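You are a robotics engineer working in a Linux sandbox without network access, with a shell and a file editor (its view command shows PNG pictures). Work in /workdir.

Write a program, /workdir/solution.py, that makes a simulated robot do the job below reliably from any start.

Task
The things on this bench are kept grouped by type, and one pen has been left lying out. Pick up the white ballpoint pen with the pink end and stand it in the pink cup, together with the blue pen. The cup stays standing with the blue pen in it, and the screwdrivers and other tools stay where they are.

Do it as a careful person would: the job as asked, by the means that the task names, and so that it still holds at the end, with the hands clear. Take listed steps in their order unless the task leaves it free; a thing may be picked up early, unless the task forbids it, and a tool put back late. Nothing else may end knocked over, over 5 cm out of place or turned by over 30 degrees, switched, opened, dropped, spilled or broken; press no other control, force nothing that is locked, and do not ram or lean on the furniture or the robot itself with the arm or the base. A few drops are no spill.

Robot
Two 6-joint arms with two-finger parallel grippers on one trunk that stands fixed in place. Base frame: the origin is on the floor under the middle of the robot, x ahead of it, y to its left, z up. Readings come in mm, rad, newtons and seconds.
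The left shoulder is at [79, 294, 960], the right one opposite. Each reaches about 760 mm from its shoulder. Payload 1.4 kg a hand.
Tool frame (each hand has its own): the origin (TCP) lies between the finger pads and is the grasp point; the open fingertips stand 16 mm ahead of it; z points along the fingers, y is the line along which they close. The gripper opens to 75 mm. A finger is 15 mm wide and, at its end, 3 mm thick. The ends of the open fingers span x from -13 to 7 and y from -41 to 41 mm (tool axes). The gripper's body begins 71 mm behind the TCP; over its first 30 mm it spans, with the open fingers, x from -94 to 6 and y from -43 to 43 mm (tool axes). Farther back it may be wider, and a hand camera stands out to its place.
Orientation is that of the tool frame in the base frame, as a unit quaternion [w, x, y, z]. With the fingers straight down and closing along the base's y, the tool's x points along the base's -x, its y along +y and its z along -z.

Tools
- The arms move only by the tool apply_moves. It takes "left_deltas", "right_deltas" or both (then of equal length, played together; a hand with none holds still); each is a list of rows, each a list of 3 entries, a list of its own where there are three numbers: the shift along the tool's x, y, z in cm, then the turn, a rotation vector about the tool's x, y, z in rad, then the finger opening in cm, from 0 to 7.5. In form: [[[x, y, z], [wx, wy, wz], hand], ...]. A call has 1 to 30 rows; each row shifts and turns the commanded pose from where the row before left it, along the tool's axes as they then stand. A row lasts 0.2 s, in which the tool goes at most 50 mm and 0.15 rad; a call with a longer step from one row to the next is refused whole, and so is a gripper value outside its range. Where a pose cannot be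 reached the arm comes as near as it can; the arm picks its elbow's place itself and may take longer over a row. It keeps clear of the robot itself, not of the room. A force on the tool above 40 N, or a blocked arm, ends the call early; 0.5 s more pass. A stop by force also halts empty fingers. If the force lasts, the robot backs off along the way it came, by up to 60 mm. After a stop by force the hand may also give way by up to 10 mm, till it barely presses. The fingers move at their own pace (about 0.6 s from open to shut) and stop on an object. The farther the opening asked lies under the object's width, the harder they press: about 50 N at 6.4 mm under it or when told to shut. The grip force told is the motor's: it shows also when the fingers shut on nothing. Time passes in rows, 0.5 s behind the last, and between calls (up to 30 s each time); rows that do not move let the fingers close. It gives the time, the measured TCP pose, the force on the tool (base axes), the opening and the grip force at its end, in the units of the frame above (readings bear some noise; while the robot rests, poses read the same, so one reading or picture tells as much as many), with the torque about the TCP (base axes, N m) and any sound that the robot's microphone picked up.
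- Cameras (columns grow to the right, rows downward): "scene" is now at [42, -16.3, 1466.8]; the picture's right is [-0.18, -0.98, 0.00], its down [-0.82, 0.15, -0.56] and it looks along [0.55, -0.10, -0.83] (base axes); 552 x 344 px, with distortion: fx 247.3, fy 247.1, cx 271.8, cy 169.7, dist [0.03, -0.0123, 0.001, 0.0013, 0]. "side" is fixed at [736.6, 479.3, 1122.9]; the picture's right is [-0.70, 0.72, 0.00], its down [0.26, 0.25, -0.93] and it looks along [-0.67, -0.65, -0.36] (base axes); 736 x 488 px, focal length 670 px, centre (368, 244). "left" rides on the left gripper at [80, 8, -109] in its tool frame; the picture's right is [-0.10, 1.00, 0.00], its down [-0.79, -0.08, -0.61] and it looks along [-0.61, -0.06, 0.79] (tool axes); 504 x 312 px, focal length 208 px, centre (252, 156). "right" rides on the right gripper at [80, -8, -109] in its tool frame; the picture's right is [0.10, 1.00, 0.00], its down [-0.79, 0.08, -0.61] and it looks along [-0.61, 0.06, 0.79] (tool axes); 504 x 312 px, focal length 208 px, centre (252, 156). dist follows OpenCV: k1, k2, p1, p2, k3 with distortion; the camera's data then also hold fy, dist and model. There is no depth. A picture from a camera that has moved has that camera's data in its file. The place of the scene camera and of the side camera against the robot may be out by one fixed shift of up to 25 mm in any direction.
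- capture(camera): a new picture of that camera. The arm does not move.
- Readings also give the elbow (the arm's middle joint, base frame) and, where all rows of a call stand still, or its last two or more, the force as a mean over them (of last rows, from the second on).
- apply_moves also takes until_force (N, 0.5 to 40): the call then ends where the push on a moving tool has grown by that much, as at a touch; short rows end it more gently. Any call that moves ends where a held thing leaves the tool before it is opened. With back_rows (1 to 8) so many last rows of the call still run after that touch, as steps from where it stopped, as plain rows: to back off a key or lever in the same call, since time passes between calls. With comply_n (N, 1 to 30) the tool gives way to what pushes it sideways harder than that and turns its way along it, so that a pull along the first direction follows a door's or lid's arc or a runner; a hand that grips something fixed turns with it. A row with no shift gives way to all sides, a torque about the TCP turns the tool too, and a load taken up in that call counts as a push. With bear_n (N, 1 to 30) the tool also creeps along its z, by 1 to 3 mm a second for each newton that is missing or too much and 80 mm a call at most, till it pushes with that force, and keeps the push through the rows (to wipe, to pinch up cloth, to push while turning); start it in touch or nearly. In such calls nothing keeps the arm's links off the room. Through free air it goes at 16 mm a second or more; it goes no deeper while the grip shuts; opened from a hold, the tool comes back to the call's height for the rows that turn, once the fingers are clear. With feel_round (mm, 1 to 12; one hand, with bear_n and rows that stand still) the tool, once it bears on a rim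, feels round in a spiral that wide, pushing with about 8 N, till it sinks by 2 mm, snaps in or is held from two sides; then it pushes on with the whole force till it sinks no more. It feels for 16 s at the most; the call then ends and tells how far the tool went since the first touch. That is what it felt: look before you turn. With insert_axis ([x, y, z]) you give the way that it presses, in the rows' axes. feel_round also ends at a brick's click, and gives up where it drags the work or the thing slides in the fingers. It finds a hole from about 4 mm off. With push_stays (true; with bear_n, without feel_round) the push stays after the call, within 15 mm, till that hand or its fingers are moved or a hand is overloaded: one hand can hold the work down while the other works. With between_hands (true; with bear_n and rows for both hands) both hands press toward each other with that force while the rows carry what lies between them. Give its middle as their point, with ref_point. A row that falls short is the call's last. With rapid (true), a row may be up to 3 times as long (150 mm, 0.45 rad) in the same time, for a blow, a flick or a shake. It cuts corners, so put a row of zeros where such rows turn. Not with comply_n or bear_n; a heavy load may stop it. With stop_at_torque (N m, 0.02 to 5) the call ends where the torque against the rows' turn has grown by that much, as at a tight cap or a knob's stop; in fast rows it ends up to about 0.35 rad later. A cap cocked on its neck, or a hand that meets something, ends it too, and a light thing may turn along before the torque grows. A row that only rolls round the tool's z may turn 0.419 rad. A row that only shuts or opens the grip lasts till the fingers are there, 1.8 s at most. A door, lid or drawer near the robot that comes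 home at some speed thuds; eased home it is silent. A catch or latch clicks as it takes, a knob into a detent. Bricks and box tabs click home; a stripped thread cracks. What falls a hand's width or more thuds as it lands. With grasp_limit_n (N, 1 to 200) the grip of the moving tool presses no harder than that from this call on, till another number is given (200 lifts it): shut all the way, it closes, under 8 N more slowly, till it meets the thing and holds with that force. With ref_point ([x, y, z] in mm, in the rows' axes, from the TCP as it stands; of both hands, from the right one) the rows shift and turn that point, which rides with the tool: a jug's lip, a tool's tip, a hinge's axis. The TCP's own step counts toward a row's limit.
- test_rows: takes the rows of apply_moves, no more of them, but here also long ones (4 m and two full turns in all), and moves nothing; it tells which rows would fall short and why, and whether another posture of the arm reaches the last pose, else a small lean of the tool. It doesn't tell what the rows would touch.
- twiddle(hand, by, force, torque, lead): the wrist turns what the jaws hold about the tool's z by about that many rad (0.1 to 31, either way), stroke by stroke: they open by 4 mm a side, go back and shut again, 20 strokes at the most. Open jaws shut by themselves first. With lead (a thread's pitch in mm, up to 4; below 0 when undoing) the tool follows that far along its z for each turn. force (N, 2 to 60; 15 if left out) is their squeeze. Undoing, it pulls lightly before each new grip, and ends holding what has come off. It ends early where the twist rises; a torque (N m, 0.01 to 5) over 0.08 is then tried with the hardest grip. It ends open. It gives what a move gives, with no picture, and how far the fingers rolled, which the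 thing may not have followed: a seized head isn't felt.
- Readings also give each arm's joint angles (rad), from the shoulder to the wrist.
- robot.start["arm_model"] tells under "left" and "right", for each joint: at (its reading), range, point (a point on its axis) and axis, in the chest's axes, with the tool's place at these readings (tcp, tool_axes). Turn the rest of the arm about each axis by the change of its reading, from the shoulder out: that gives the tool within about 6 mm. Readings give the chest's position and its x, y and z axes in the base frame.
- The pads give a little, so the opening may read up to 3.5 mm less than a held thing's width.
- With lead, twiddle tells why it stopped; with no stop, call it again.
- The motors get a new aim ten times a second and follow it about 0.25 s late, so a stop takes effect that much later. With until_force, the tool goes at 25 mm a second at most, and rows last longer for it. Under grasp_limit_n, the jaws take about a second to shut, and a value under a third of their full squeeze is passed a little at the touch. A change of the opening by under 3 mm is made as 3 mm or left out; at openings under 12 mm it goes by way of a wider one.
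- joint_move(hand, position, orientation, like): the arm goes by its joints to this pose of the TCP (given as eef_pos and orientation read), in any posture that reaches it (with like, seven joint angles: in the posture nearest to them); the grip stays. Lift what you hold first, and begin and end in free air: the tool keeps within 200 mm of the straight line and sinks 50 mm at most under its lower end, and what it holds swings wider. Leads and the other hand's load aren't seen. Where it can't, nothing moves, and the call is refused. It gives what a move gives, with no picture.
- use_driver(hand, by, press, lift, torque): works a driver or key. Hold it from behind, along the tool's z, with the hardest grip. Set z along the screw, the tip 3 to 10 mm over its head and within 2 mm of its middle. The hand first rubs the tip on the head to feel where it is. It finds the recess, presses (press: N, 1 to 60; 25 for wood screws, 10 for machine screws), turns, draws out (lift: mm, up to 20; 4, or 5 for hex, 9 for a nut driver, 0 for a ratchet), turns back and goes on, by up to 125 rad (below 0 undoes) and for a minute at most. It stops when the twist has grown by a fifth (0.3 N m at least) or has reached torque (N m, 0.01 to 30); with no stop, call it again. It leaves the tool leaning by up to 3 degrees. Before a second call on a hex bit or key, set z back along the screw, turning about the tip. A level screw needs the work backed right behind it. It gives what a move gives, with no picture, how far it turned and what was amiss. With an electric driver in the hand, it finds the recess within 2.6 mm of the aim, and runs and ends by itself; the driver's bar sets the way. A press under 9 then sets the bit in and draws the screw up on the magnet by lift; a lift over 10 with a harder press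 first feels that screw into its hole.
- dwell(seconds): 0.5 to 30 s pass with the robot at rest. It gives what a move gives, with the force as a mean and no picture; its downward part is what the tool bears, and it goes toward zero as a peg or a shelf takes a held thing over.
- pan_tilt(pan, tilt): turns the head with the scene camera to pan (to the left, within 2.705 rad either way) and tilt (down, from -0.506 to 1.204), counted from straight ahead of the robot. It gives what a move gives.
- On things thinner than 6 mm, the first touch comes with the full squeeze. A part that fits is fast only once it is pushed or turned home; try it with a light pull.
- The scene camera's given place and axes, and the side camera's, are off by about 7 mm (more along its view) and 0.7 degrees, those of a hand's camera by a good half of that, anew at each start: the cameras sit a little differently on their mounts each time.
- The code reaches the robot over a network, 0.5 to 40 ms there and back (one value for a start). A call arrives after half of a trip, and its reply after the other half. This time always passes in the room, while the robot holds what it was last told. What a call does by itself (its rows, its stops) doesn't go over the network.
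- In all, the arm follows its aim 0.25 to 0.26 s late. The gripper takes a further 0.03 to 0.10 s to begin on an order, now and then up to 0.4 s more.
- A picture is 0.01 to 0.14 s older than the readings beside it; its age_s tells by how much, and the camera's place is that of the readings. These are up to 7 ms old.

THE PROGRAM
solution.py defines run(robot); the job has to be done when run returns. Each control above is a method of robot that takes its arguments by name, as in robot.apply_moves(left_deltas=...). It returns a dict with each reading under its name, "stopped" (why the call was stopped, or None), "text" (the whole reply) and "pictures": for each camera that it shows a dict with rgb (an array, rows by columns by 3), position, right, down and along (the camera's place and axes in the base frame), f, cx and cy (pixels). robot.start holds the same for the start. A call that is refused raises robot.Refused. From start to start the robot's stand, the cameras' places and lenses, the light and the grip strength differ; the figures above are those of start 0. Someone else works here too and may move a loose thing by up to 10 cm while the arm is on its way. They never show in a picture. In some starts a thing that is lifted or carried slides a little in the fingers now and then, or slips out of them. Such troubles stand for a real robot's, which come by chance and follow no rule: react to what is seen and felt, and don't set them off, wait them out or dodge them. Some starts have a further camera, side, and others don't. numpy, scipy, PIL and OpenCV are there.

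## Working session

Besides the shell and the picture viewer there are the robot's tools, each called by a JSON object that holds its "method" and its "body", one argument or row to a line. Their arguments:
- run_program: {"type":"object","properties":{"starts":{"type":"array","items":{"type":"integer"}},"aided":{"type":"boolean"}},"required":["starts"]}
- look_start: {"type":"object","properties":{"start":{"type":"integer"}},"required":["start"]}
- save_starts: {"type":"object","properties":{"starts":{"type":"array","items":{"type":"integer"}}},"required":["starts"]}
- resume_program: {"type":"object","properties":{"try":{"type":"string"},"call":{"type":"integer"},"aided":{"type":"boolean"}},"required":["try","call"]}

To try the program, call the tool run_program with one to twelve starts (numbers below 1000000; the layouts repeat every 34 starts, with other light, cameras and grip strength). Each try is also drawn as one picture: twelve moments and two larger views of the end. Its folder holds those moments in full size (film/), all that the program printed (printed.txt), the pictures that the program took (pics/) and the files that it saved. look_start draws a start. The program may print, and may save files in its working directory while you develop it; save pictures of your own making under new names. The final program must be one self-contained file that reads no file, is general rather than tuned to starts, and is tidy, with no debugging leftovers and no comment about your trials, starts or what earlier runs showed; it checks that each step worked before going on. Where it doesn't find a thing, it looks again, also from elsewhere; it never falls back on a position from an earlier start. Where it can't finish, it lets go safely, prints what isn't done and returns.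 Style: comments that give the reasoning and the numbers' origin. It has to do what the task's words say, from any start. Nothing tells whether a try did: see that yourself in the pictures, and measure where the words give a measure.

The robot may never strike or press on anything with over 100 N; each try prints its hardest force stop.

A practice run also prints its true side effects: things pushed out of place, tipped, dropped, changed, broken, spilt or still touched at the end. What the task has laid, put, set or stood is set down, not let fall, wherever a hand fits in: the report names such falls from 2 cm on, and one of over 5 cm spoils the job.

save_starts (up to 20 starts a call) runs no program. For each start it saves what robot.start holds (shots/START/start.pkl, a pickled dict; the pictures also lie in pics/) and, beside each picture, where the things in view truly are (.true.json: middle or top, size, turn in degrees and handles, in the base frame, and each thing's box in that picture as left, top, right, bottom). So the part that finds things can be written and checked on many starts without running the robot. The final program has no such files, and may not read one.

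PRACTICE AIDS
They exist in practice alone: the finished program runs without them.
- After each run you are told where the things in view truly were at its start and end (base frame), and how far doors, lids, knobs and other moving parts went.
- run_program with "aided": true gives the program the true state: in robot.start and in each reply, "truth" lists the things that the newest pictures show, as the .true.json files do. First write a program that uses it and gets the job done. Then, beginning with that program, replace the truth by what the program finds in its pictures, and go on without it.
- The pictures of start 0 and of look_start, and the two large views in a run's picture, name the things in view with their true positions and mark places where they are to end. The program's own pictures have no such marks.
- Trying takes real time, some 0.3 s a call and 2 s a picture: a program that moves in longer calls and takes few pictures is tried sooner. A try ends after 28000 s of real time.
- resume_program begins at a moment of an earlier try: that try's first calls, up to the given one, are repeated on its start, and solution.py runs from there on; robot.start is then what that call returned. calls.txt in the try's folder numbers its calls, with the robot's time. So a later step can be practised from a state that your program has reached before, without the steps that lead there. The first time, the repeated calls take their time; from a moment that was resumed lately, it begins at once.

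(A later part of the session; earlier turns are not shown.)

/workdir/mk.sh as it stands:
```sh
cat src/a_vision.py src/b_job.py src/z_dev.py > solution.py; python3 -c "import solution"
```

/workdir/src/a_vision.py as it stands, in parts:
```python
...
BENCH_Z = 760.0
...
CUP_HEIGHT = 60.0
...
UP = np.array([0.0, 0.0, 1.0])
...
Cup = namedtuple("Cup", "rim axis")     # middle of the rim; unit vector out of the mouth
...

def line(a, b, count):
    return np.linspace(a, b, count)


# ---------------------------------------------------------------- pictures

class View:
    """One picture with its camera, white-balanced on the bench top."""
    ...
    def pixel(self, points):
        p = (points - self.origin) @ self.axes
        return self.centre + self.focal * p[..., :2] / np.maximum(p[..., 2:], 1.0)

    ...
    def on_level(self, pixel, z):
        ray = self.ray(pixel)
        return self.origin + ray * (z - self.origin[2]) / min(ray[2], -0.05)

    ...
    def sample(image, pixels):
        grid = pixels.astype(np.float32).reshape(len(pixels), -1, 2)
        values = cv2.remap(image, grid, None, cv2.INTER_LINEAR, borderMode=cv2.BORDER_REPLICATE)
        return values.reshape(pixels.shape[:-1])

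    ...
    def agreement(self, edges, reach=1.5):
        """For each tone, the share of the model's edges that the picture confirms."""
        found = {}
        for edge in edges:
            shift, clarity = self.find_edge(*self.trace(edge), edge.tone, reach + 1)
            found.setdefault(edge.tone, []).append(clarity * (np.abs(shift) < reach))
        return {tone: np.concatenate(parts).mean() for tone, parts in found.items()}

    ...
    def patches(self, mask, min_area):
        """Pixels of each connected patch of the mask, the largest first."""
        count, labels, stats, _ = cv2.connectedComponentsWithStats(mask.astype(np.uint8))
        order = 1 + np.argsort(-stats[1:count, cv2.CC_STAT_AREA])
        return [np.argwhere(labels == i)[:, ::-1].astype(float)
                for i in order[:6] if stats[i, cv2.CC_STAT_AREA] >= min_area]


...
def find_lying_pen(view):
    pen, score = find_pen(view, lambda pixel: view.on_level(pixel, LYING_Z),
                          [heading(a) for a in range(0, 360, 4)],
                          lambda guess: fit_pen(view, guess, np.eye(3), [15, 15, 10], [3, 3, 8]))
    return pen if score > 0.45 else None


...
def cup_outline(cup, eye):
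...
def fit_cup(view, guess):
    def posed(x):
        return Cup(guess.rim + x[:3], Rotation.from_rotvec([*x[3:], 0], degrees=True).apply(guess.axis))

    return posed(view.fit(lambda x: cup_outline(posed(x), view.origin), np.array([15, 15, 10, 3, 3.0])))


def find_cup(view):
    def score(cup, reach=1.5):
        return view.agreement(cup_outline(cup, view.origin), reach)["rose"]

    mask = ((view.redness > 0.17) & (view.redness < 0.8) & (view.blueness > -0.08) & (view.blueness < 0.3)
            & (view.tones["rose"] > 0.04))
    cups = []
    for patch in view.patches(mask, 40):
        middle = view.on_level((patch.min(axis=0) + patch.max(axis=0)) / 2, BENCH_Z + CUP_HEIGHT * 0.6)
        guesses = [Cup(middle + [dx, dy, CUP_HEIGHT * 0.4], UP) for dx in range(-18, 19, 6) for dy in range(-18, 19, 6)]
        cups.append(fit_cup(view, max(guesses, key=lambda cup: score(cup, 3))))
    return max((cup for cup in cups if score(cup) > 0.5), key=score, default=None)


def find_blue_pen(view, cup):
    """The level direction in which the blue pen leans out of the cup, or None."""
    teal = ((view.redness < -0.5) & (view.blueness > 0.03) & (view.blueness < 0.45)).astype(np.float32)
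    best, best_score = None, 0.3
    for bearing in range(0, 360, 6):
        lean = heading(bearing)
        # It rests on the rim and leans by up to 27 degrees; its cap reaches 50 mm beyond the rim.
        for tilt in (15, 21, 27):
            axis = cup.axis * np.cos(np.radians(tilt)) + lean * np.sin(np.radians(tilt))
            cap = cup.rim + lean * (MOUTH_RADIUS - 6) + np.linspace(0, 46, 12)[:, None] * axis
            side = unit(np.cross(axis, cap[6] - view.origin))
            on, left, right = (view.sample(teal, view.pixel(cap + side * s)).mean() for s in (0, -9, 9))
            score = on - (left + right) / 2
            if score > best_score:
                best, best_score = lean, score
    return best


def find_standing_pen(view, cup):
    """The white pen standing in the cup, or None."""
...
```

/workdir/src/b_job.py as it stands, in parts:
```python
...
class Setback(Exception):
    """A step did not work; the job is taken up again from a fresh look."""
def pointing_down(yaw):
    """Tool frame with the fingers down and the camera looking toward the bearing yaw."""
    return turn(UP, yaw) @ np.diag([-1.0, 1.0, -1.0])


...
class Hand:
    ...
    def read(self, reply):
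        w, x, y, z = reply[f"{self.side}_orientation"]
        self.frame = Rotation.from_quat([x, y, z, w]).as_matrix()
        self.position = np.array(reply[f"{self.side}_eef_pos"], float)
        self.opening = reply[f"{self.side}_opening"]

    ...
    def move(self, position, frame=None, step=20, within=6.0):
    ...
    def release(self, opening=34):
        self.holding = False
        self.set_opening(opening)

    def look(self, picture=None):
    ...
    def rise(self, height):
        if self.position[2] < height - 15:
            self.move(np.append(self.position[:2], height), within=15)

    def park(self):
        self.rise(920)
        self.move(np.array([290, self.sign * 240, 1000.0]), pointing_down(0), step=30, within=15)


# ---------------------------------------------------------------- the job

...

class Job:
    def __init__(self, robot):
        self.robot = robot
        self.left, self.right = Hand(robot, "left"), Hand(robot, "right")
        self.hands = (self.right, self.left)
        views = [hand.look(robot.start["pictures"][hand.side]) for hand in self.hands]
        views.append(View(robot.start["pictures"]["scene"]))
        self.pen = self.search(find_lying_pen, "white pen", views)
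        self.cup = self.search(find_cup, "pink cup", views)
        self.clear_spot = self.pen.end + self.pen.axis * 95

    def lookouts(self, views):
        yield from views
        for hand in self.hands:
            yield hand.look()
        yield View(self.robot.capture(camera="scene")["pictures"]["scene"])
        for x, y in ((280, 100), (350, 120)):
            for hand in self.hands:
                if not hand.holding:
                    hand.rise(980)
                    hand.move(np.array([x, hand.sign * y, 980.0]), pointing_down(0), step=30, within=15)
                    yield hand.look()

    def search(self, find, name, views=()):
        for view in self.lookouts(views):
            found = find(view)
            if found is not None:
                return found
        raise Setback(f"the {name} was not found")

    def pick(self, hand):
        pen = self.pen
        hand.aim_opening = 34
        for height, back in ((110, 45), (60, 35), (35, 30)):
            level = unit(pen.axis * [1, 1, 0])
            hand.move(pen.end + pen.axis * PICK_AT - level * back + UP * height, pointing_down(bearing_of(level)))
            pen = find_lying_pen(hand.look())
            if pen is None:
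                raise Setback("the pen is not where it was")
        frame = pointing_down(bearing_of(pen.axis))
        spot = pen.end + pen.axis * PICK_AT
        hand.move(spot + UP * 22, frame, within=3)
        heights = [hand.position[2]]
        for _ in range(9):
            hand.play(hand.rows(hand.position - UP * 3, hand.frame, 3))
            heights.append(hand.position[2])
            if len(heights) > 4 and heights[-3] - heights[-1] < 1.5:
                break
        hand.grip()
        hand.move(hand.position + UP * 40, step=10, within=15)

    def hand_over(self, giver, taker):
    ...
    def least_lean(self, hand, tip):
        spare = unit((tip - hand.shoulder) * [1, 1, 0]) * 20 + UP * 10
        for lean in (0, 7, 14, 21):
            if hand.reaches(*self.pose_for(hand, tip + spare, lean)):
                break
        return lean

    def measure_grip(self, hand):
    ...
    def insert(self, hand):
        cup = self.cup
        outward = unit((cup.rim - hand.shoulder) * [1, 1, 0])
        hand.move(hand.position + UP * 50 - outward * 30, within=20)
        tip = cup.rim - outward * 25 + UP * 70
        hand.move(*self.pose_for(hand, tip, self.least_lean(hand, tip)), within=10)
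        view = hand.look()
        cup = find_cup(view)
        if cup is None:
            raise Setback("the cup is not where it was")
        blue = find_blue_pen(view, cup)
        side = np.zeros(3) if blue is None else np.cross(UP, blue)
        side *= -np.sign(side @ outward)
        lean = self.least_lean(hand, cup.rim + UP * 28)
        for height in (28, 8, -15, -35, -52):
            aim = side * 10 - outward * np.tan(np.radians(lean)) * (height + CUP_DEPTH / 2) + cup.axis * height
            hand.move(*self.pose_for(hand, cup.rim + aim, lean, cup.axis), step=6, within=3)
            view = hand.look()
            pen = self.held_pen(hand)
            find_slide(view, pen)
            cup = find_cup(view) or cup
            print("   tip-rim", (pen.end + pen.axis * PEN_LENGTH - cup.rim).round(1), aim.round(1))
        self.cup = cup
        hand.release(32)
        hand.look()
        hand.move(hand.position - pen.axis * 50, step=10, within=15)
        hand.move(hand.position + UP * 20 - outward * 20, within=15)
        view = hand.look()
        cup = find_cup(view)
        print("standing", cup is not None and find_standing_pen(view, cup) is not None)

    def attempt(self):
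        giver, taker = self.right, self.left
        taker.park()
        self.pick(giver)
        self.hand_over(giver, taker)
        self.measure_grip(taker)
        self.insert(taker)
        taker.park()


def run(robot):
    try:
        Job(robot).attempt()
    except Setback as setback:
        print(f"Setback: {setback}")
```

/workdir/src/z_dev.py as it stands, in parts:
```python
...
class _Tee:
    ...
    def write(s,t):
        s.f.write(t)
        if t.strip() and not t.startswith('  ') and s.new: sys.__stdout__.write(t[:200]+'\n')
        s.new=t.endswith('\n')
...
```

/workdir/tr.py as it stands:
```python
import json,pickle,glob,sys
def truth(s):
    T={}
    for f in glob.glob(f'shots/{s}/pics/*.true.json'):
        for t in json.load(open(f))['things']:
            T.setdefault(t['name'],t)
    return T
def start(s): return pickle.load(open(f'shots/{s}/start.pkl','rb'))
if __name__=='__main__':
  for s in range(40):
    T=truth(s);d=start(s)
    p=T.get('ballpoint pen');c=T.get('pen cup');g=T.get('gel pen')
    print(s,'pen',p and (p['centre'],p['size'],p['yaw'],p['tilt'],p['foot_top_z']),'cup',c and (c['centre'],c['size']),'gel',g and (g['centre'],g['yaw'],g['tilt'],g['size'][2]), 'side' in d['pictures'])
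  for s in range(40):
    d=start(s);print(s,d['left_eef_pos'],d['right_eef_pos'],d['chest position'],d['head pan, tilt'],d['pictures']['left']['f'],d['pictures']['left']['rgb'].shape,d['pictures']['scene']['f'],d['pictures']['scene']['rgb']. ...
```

View /workdir/v/a.png

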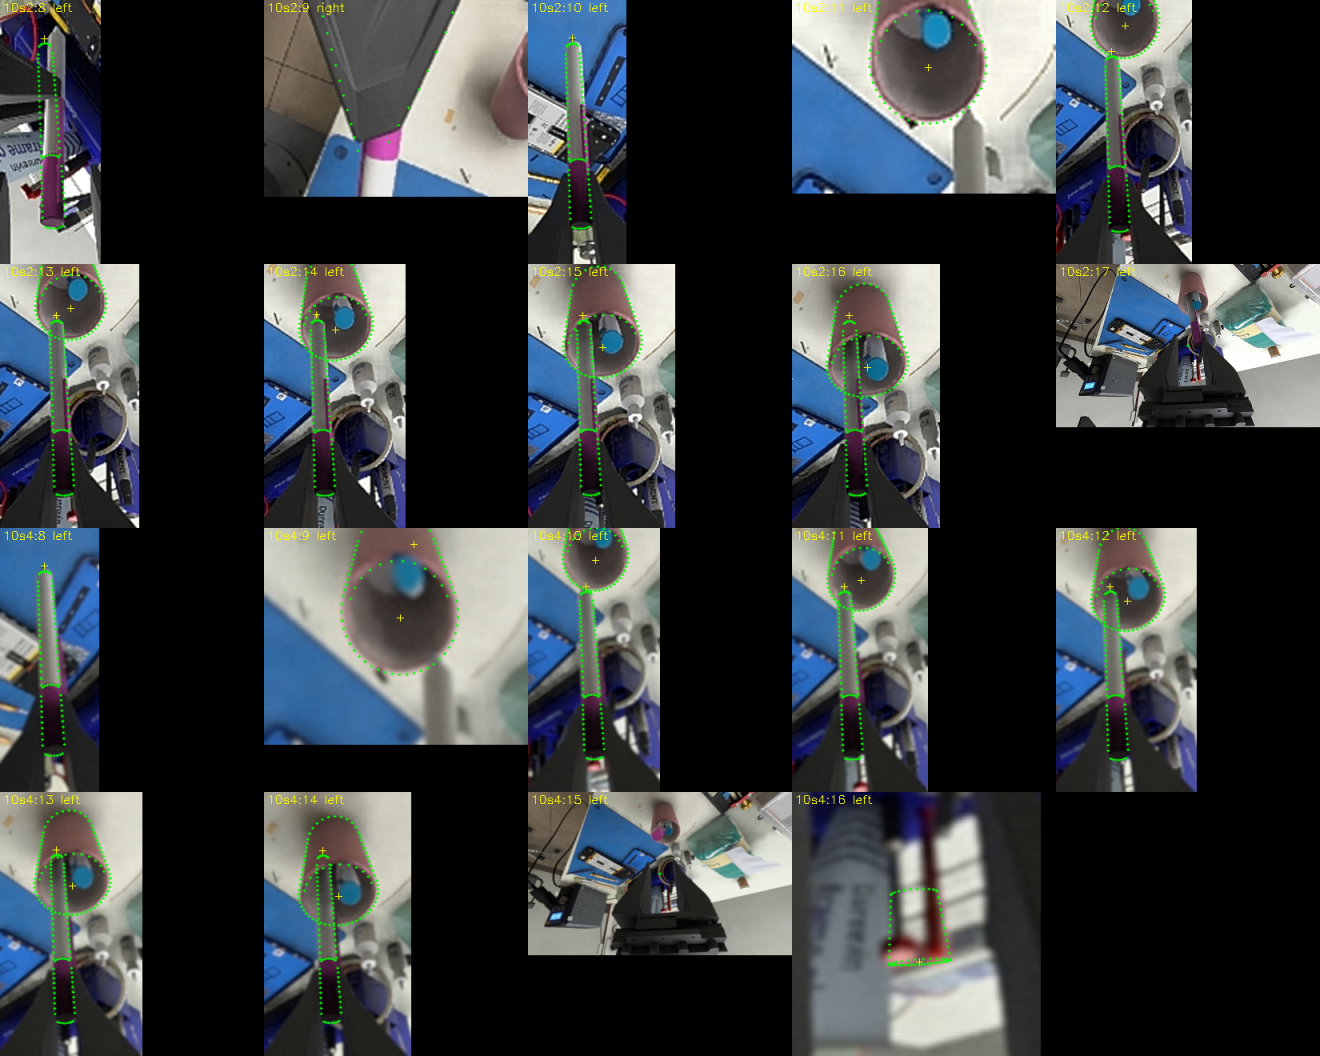

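View /workdir/runs/010_start4/film.png

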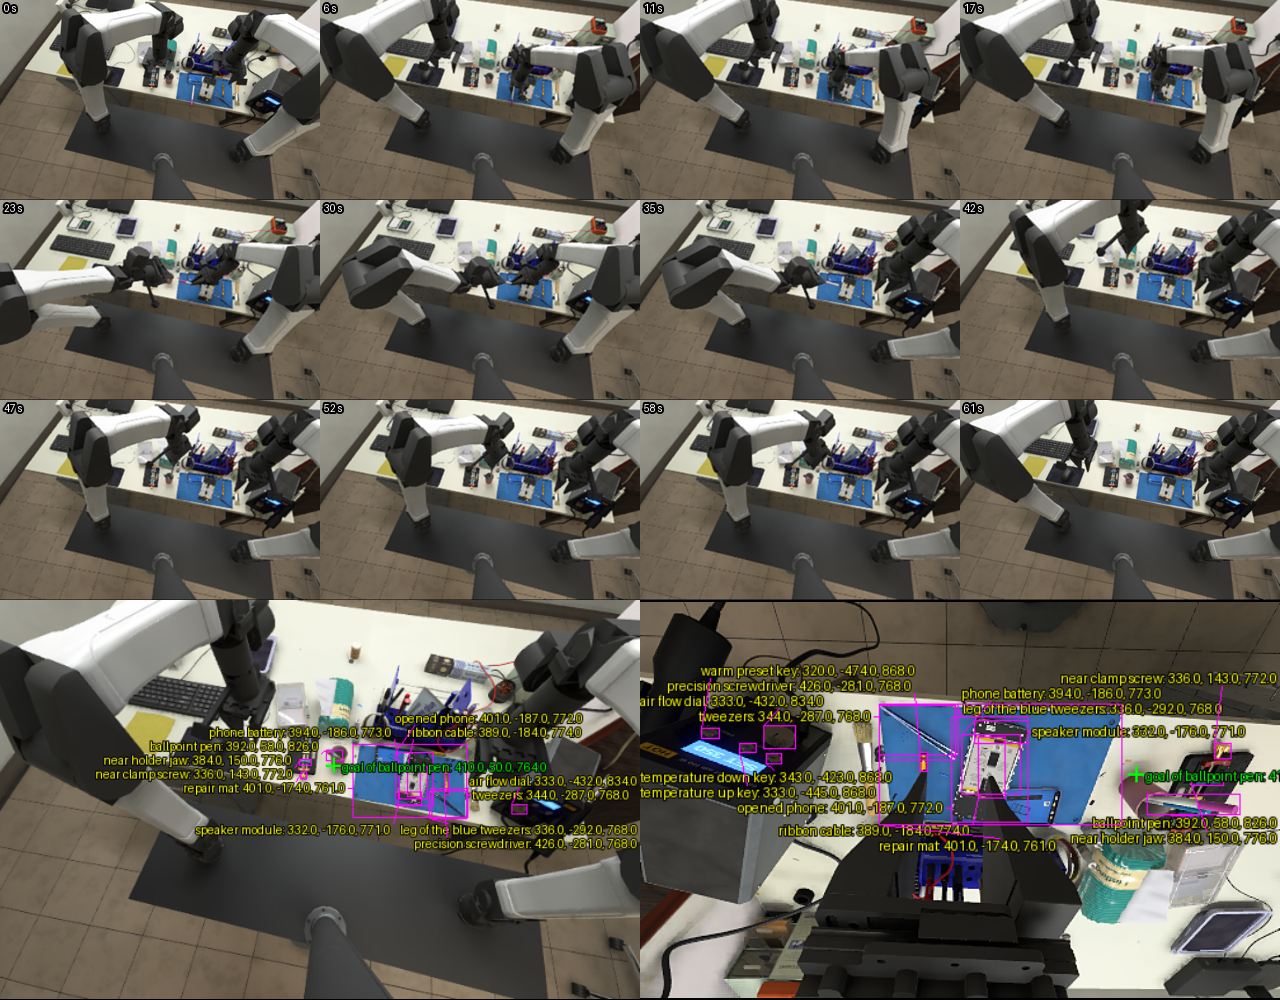

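```bash
cd /workdir && python3 - <<'E'
s=open('src/a_vision.py').read()
a=s.index('def find_cup'); b=s.index('def find_blue_pen')
s=s[:a]+'''def find_cup(view):
    rose = ((view.redness > 0.17) & (view.redness < 0.8) & (view.blueness > -0.08) & (view.blueness < 0.3)
            & (view.tones["rose"] > 0.04)).astype(np.float32)

    def score(cup, reach=1.5):
        edges = cup_outline(cup, view.origin)
        wall = view.pixel(line(edges[2].points, edges[1].points, 6)[1:-1])
        return view.agreement(edges, reach)["rose"] * min(1, view.sample(rose, wall).mean() / 0.6)

    cups = []
    for patch in view.patches(rose, 40):
        middle = view.on_level((patch.min(axis=0) + patch.max(axis=0)) / 2, BENCH_Z + CUP_HEIGHT * 0.6)
        if within_work_area(middle):
            guesses = [Cup(middle + [dx, dy, CUP_HEIGHT * 0.4], UP) for dx in range(-18, 19, 6) for dy in range(-18, 19, 6)]
            cups.append(fit_cup(view, max(guesses, key=lambda cup: score(cup, 3))))
    return max((cup for cup in cups if score(cup) > 0.5), key=score, default=None)


'''+s[b:]
s=s.replace('''def line(a, b, count):
    return np.linspace(a, b, count)
''','''def line(a, b, count):
    return np.linspace(a, b, count)


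def within_work_area(point):
    return 170 < point[0] < 600 and abs(point[1]) < 450
''')
s=s.replace("    return pen if score > 0.45 else None","    return pen if score > 0.45 and within_work_area(pen.end) else None")
open('src/a_vision.py','w').write(s)

s=open('src/b_job.py').read()
a=s.index('class Job:'); b=s.index('    def pick(')
s=s[:a]+'''class Job:
    def __init__(self, robot):
        self.robot = robot
        self.hands = (Hand(robot, "right"), Hand(robot, "left"))
        self.start_views = [hand.look(robot.start["pictures"][hand.side]) for hand in self.hands]
        self.start_views.append(View(robot.start["pictures"]["scene"]))
        self.cup = self.clear_spot = self.grip = None

    def other(self, hand):
        return self.hands[hand is self.hands[0]]

    def lookouts(self):
        """Pictures of the bench, from more and more places."""
        views, self.start_views = self.start_views, []
        yield from views
        free = [hand for hand in self.hands if not hand.holding]
        for hand in free:
            hand.park()
            yield hand.look()
        yield View(self.robot.capture(camera="scene")["pictures"]["scene"])
        for x, y in ((270, 60), (360, 140)):
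            for hand in free:
                hand.move(np.array([x, hand.sign * y, 980.0]), pointing_down(0), step=30, within=15)
                view = hand.look()
                hand.park()
                yield view

    def survey(self):
        """The pen where it lies, or None if it stands in the cup."""
        pen = cup = None
        for view in self.lookouts():
            seen = find_cup(view)
            if seen is not None and find_standing_pen(view, seen) is not None:
                return None
            pen, cup = pen or find_lying_pen(view), cup or seen
            if pen and cup:
                self.cup = cup
                if self.clear_spot is None:
                    self.clear_spot = pen.end + pen.axis * 95
                return pen
        raise Setback(f"the {'cup' if pen else 'pen'} was not found")

'''+s[b:]
s=s.replace('''    def pick(self, hand):
        pen = self.pen
''','''    def pick(self, hand, pen):
        self.other(hand).park()
''')
s=s.replace('''    def park(self):
        self.rise(920)
        self.move(np.array([290, self.sign * 240, 1000.0]), pointing_down(0), step=30, within=15)
''','''    def park(self):
        place = np.array([290, self.sign * 210, 1000.0])
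        if np.linalg.norm(place - self.position) > 20:
            self.rise(920)
            self.move(place, pointing_down(0), step=30, within=15)
''')
s=s.replace("for lean in (0, 7, 14, 21):","for lean in (8, 14, 21):")
s=s.replace("tip = cup.rim - outward * 25 + UP * 70","tip = cup.rim - outward * 50 + UP * 70")
s=s.replace("(28, 8, -15, -35, -52)","(28, 8, -15, -38, -55)")
a=s.index('        hand.release(32)')
s=s[:a]+'''        hand.release(32)
        hand.move(hand.position + UP * 50, step=10, within=15)

    def attempt(self):
        giver, taker = self.hands
        if not (giver.holding or taker.holding):
            pen = self.survey()
            if pen is None:
                return True
            self.pick(giver, pen)
        if not taker.holding:
            self.hand_over(giver, taker)
        self.measure_grip(taker)
        self.insert(taker)
        return False

    def recover(self):
        for hand in self.hands:
            if not hand.holding:
                hand.release()
                hand.move(hand.position - hand.frame[:, 2] * 50, within=25)
                hand.park()


def run(robot):
    job = Job(robot)
    for _ in range(4):
        try:
            if job.attempt():
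                print("Done.")
                return
        except Setback as setback:
            print(f"Setback: {setback}")
            job.recover()
'''
open('src/b_job.py','w').write(s)
s=open('src/z_dev.py').read()
s=s.replace("if t.strip() and not t.startswith('  ') and s.new:","if t.strip() and not t.startswith('  ') and s.new:")
open('src/z_dev.py','w').write(s)
E
sh mk.sh; cat t6.py | head -30
```

```text
import sys,time; sys.path.insert(0,'src')
from a_vision import *
from tr import *
for s in range(0,40):
  T=truth(s); pc=np.array(T['ballpoint pen']['centre'])+[0,0,.5]; cc=pc+[59,157,51.5]; r=start(s); o=f'{s}'
  for k in('right','left','scene'):
    v=View(r['pictures'][k]); pen=find_lying_pen(v); rim=find_cup(v)
    o+=f' | {k} '+(f'p{np.linalg.norm(pen.end+70*pen.axis-pc):.0f}/{pen_score(v,pen):.2f}' if pen else 'p-')+(f' c{np.linalg.norm(rim-cc):.0f}' if rim is not None else ' c-')
    if rim is not None:
        l=find_blue_pen(v,rim); o+=' g-' if l is None else f' g{np.degrees(np.arctan2(l[1],l[0])):.0f}'
    if k!='scene':
        q=r[k+'_orientation'];R=Rotation.from_quat([*q[1:],q[0]]).as_matrix();m=find_mount_error(v,np.array(r[k+'_eef_pos']),R,75); o+=' m-' if m is None else ''
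  print(o)
```

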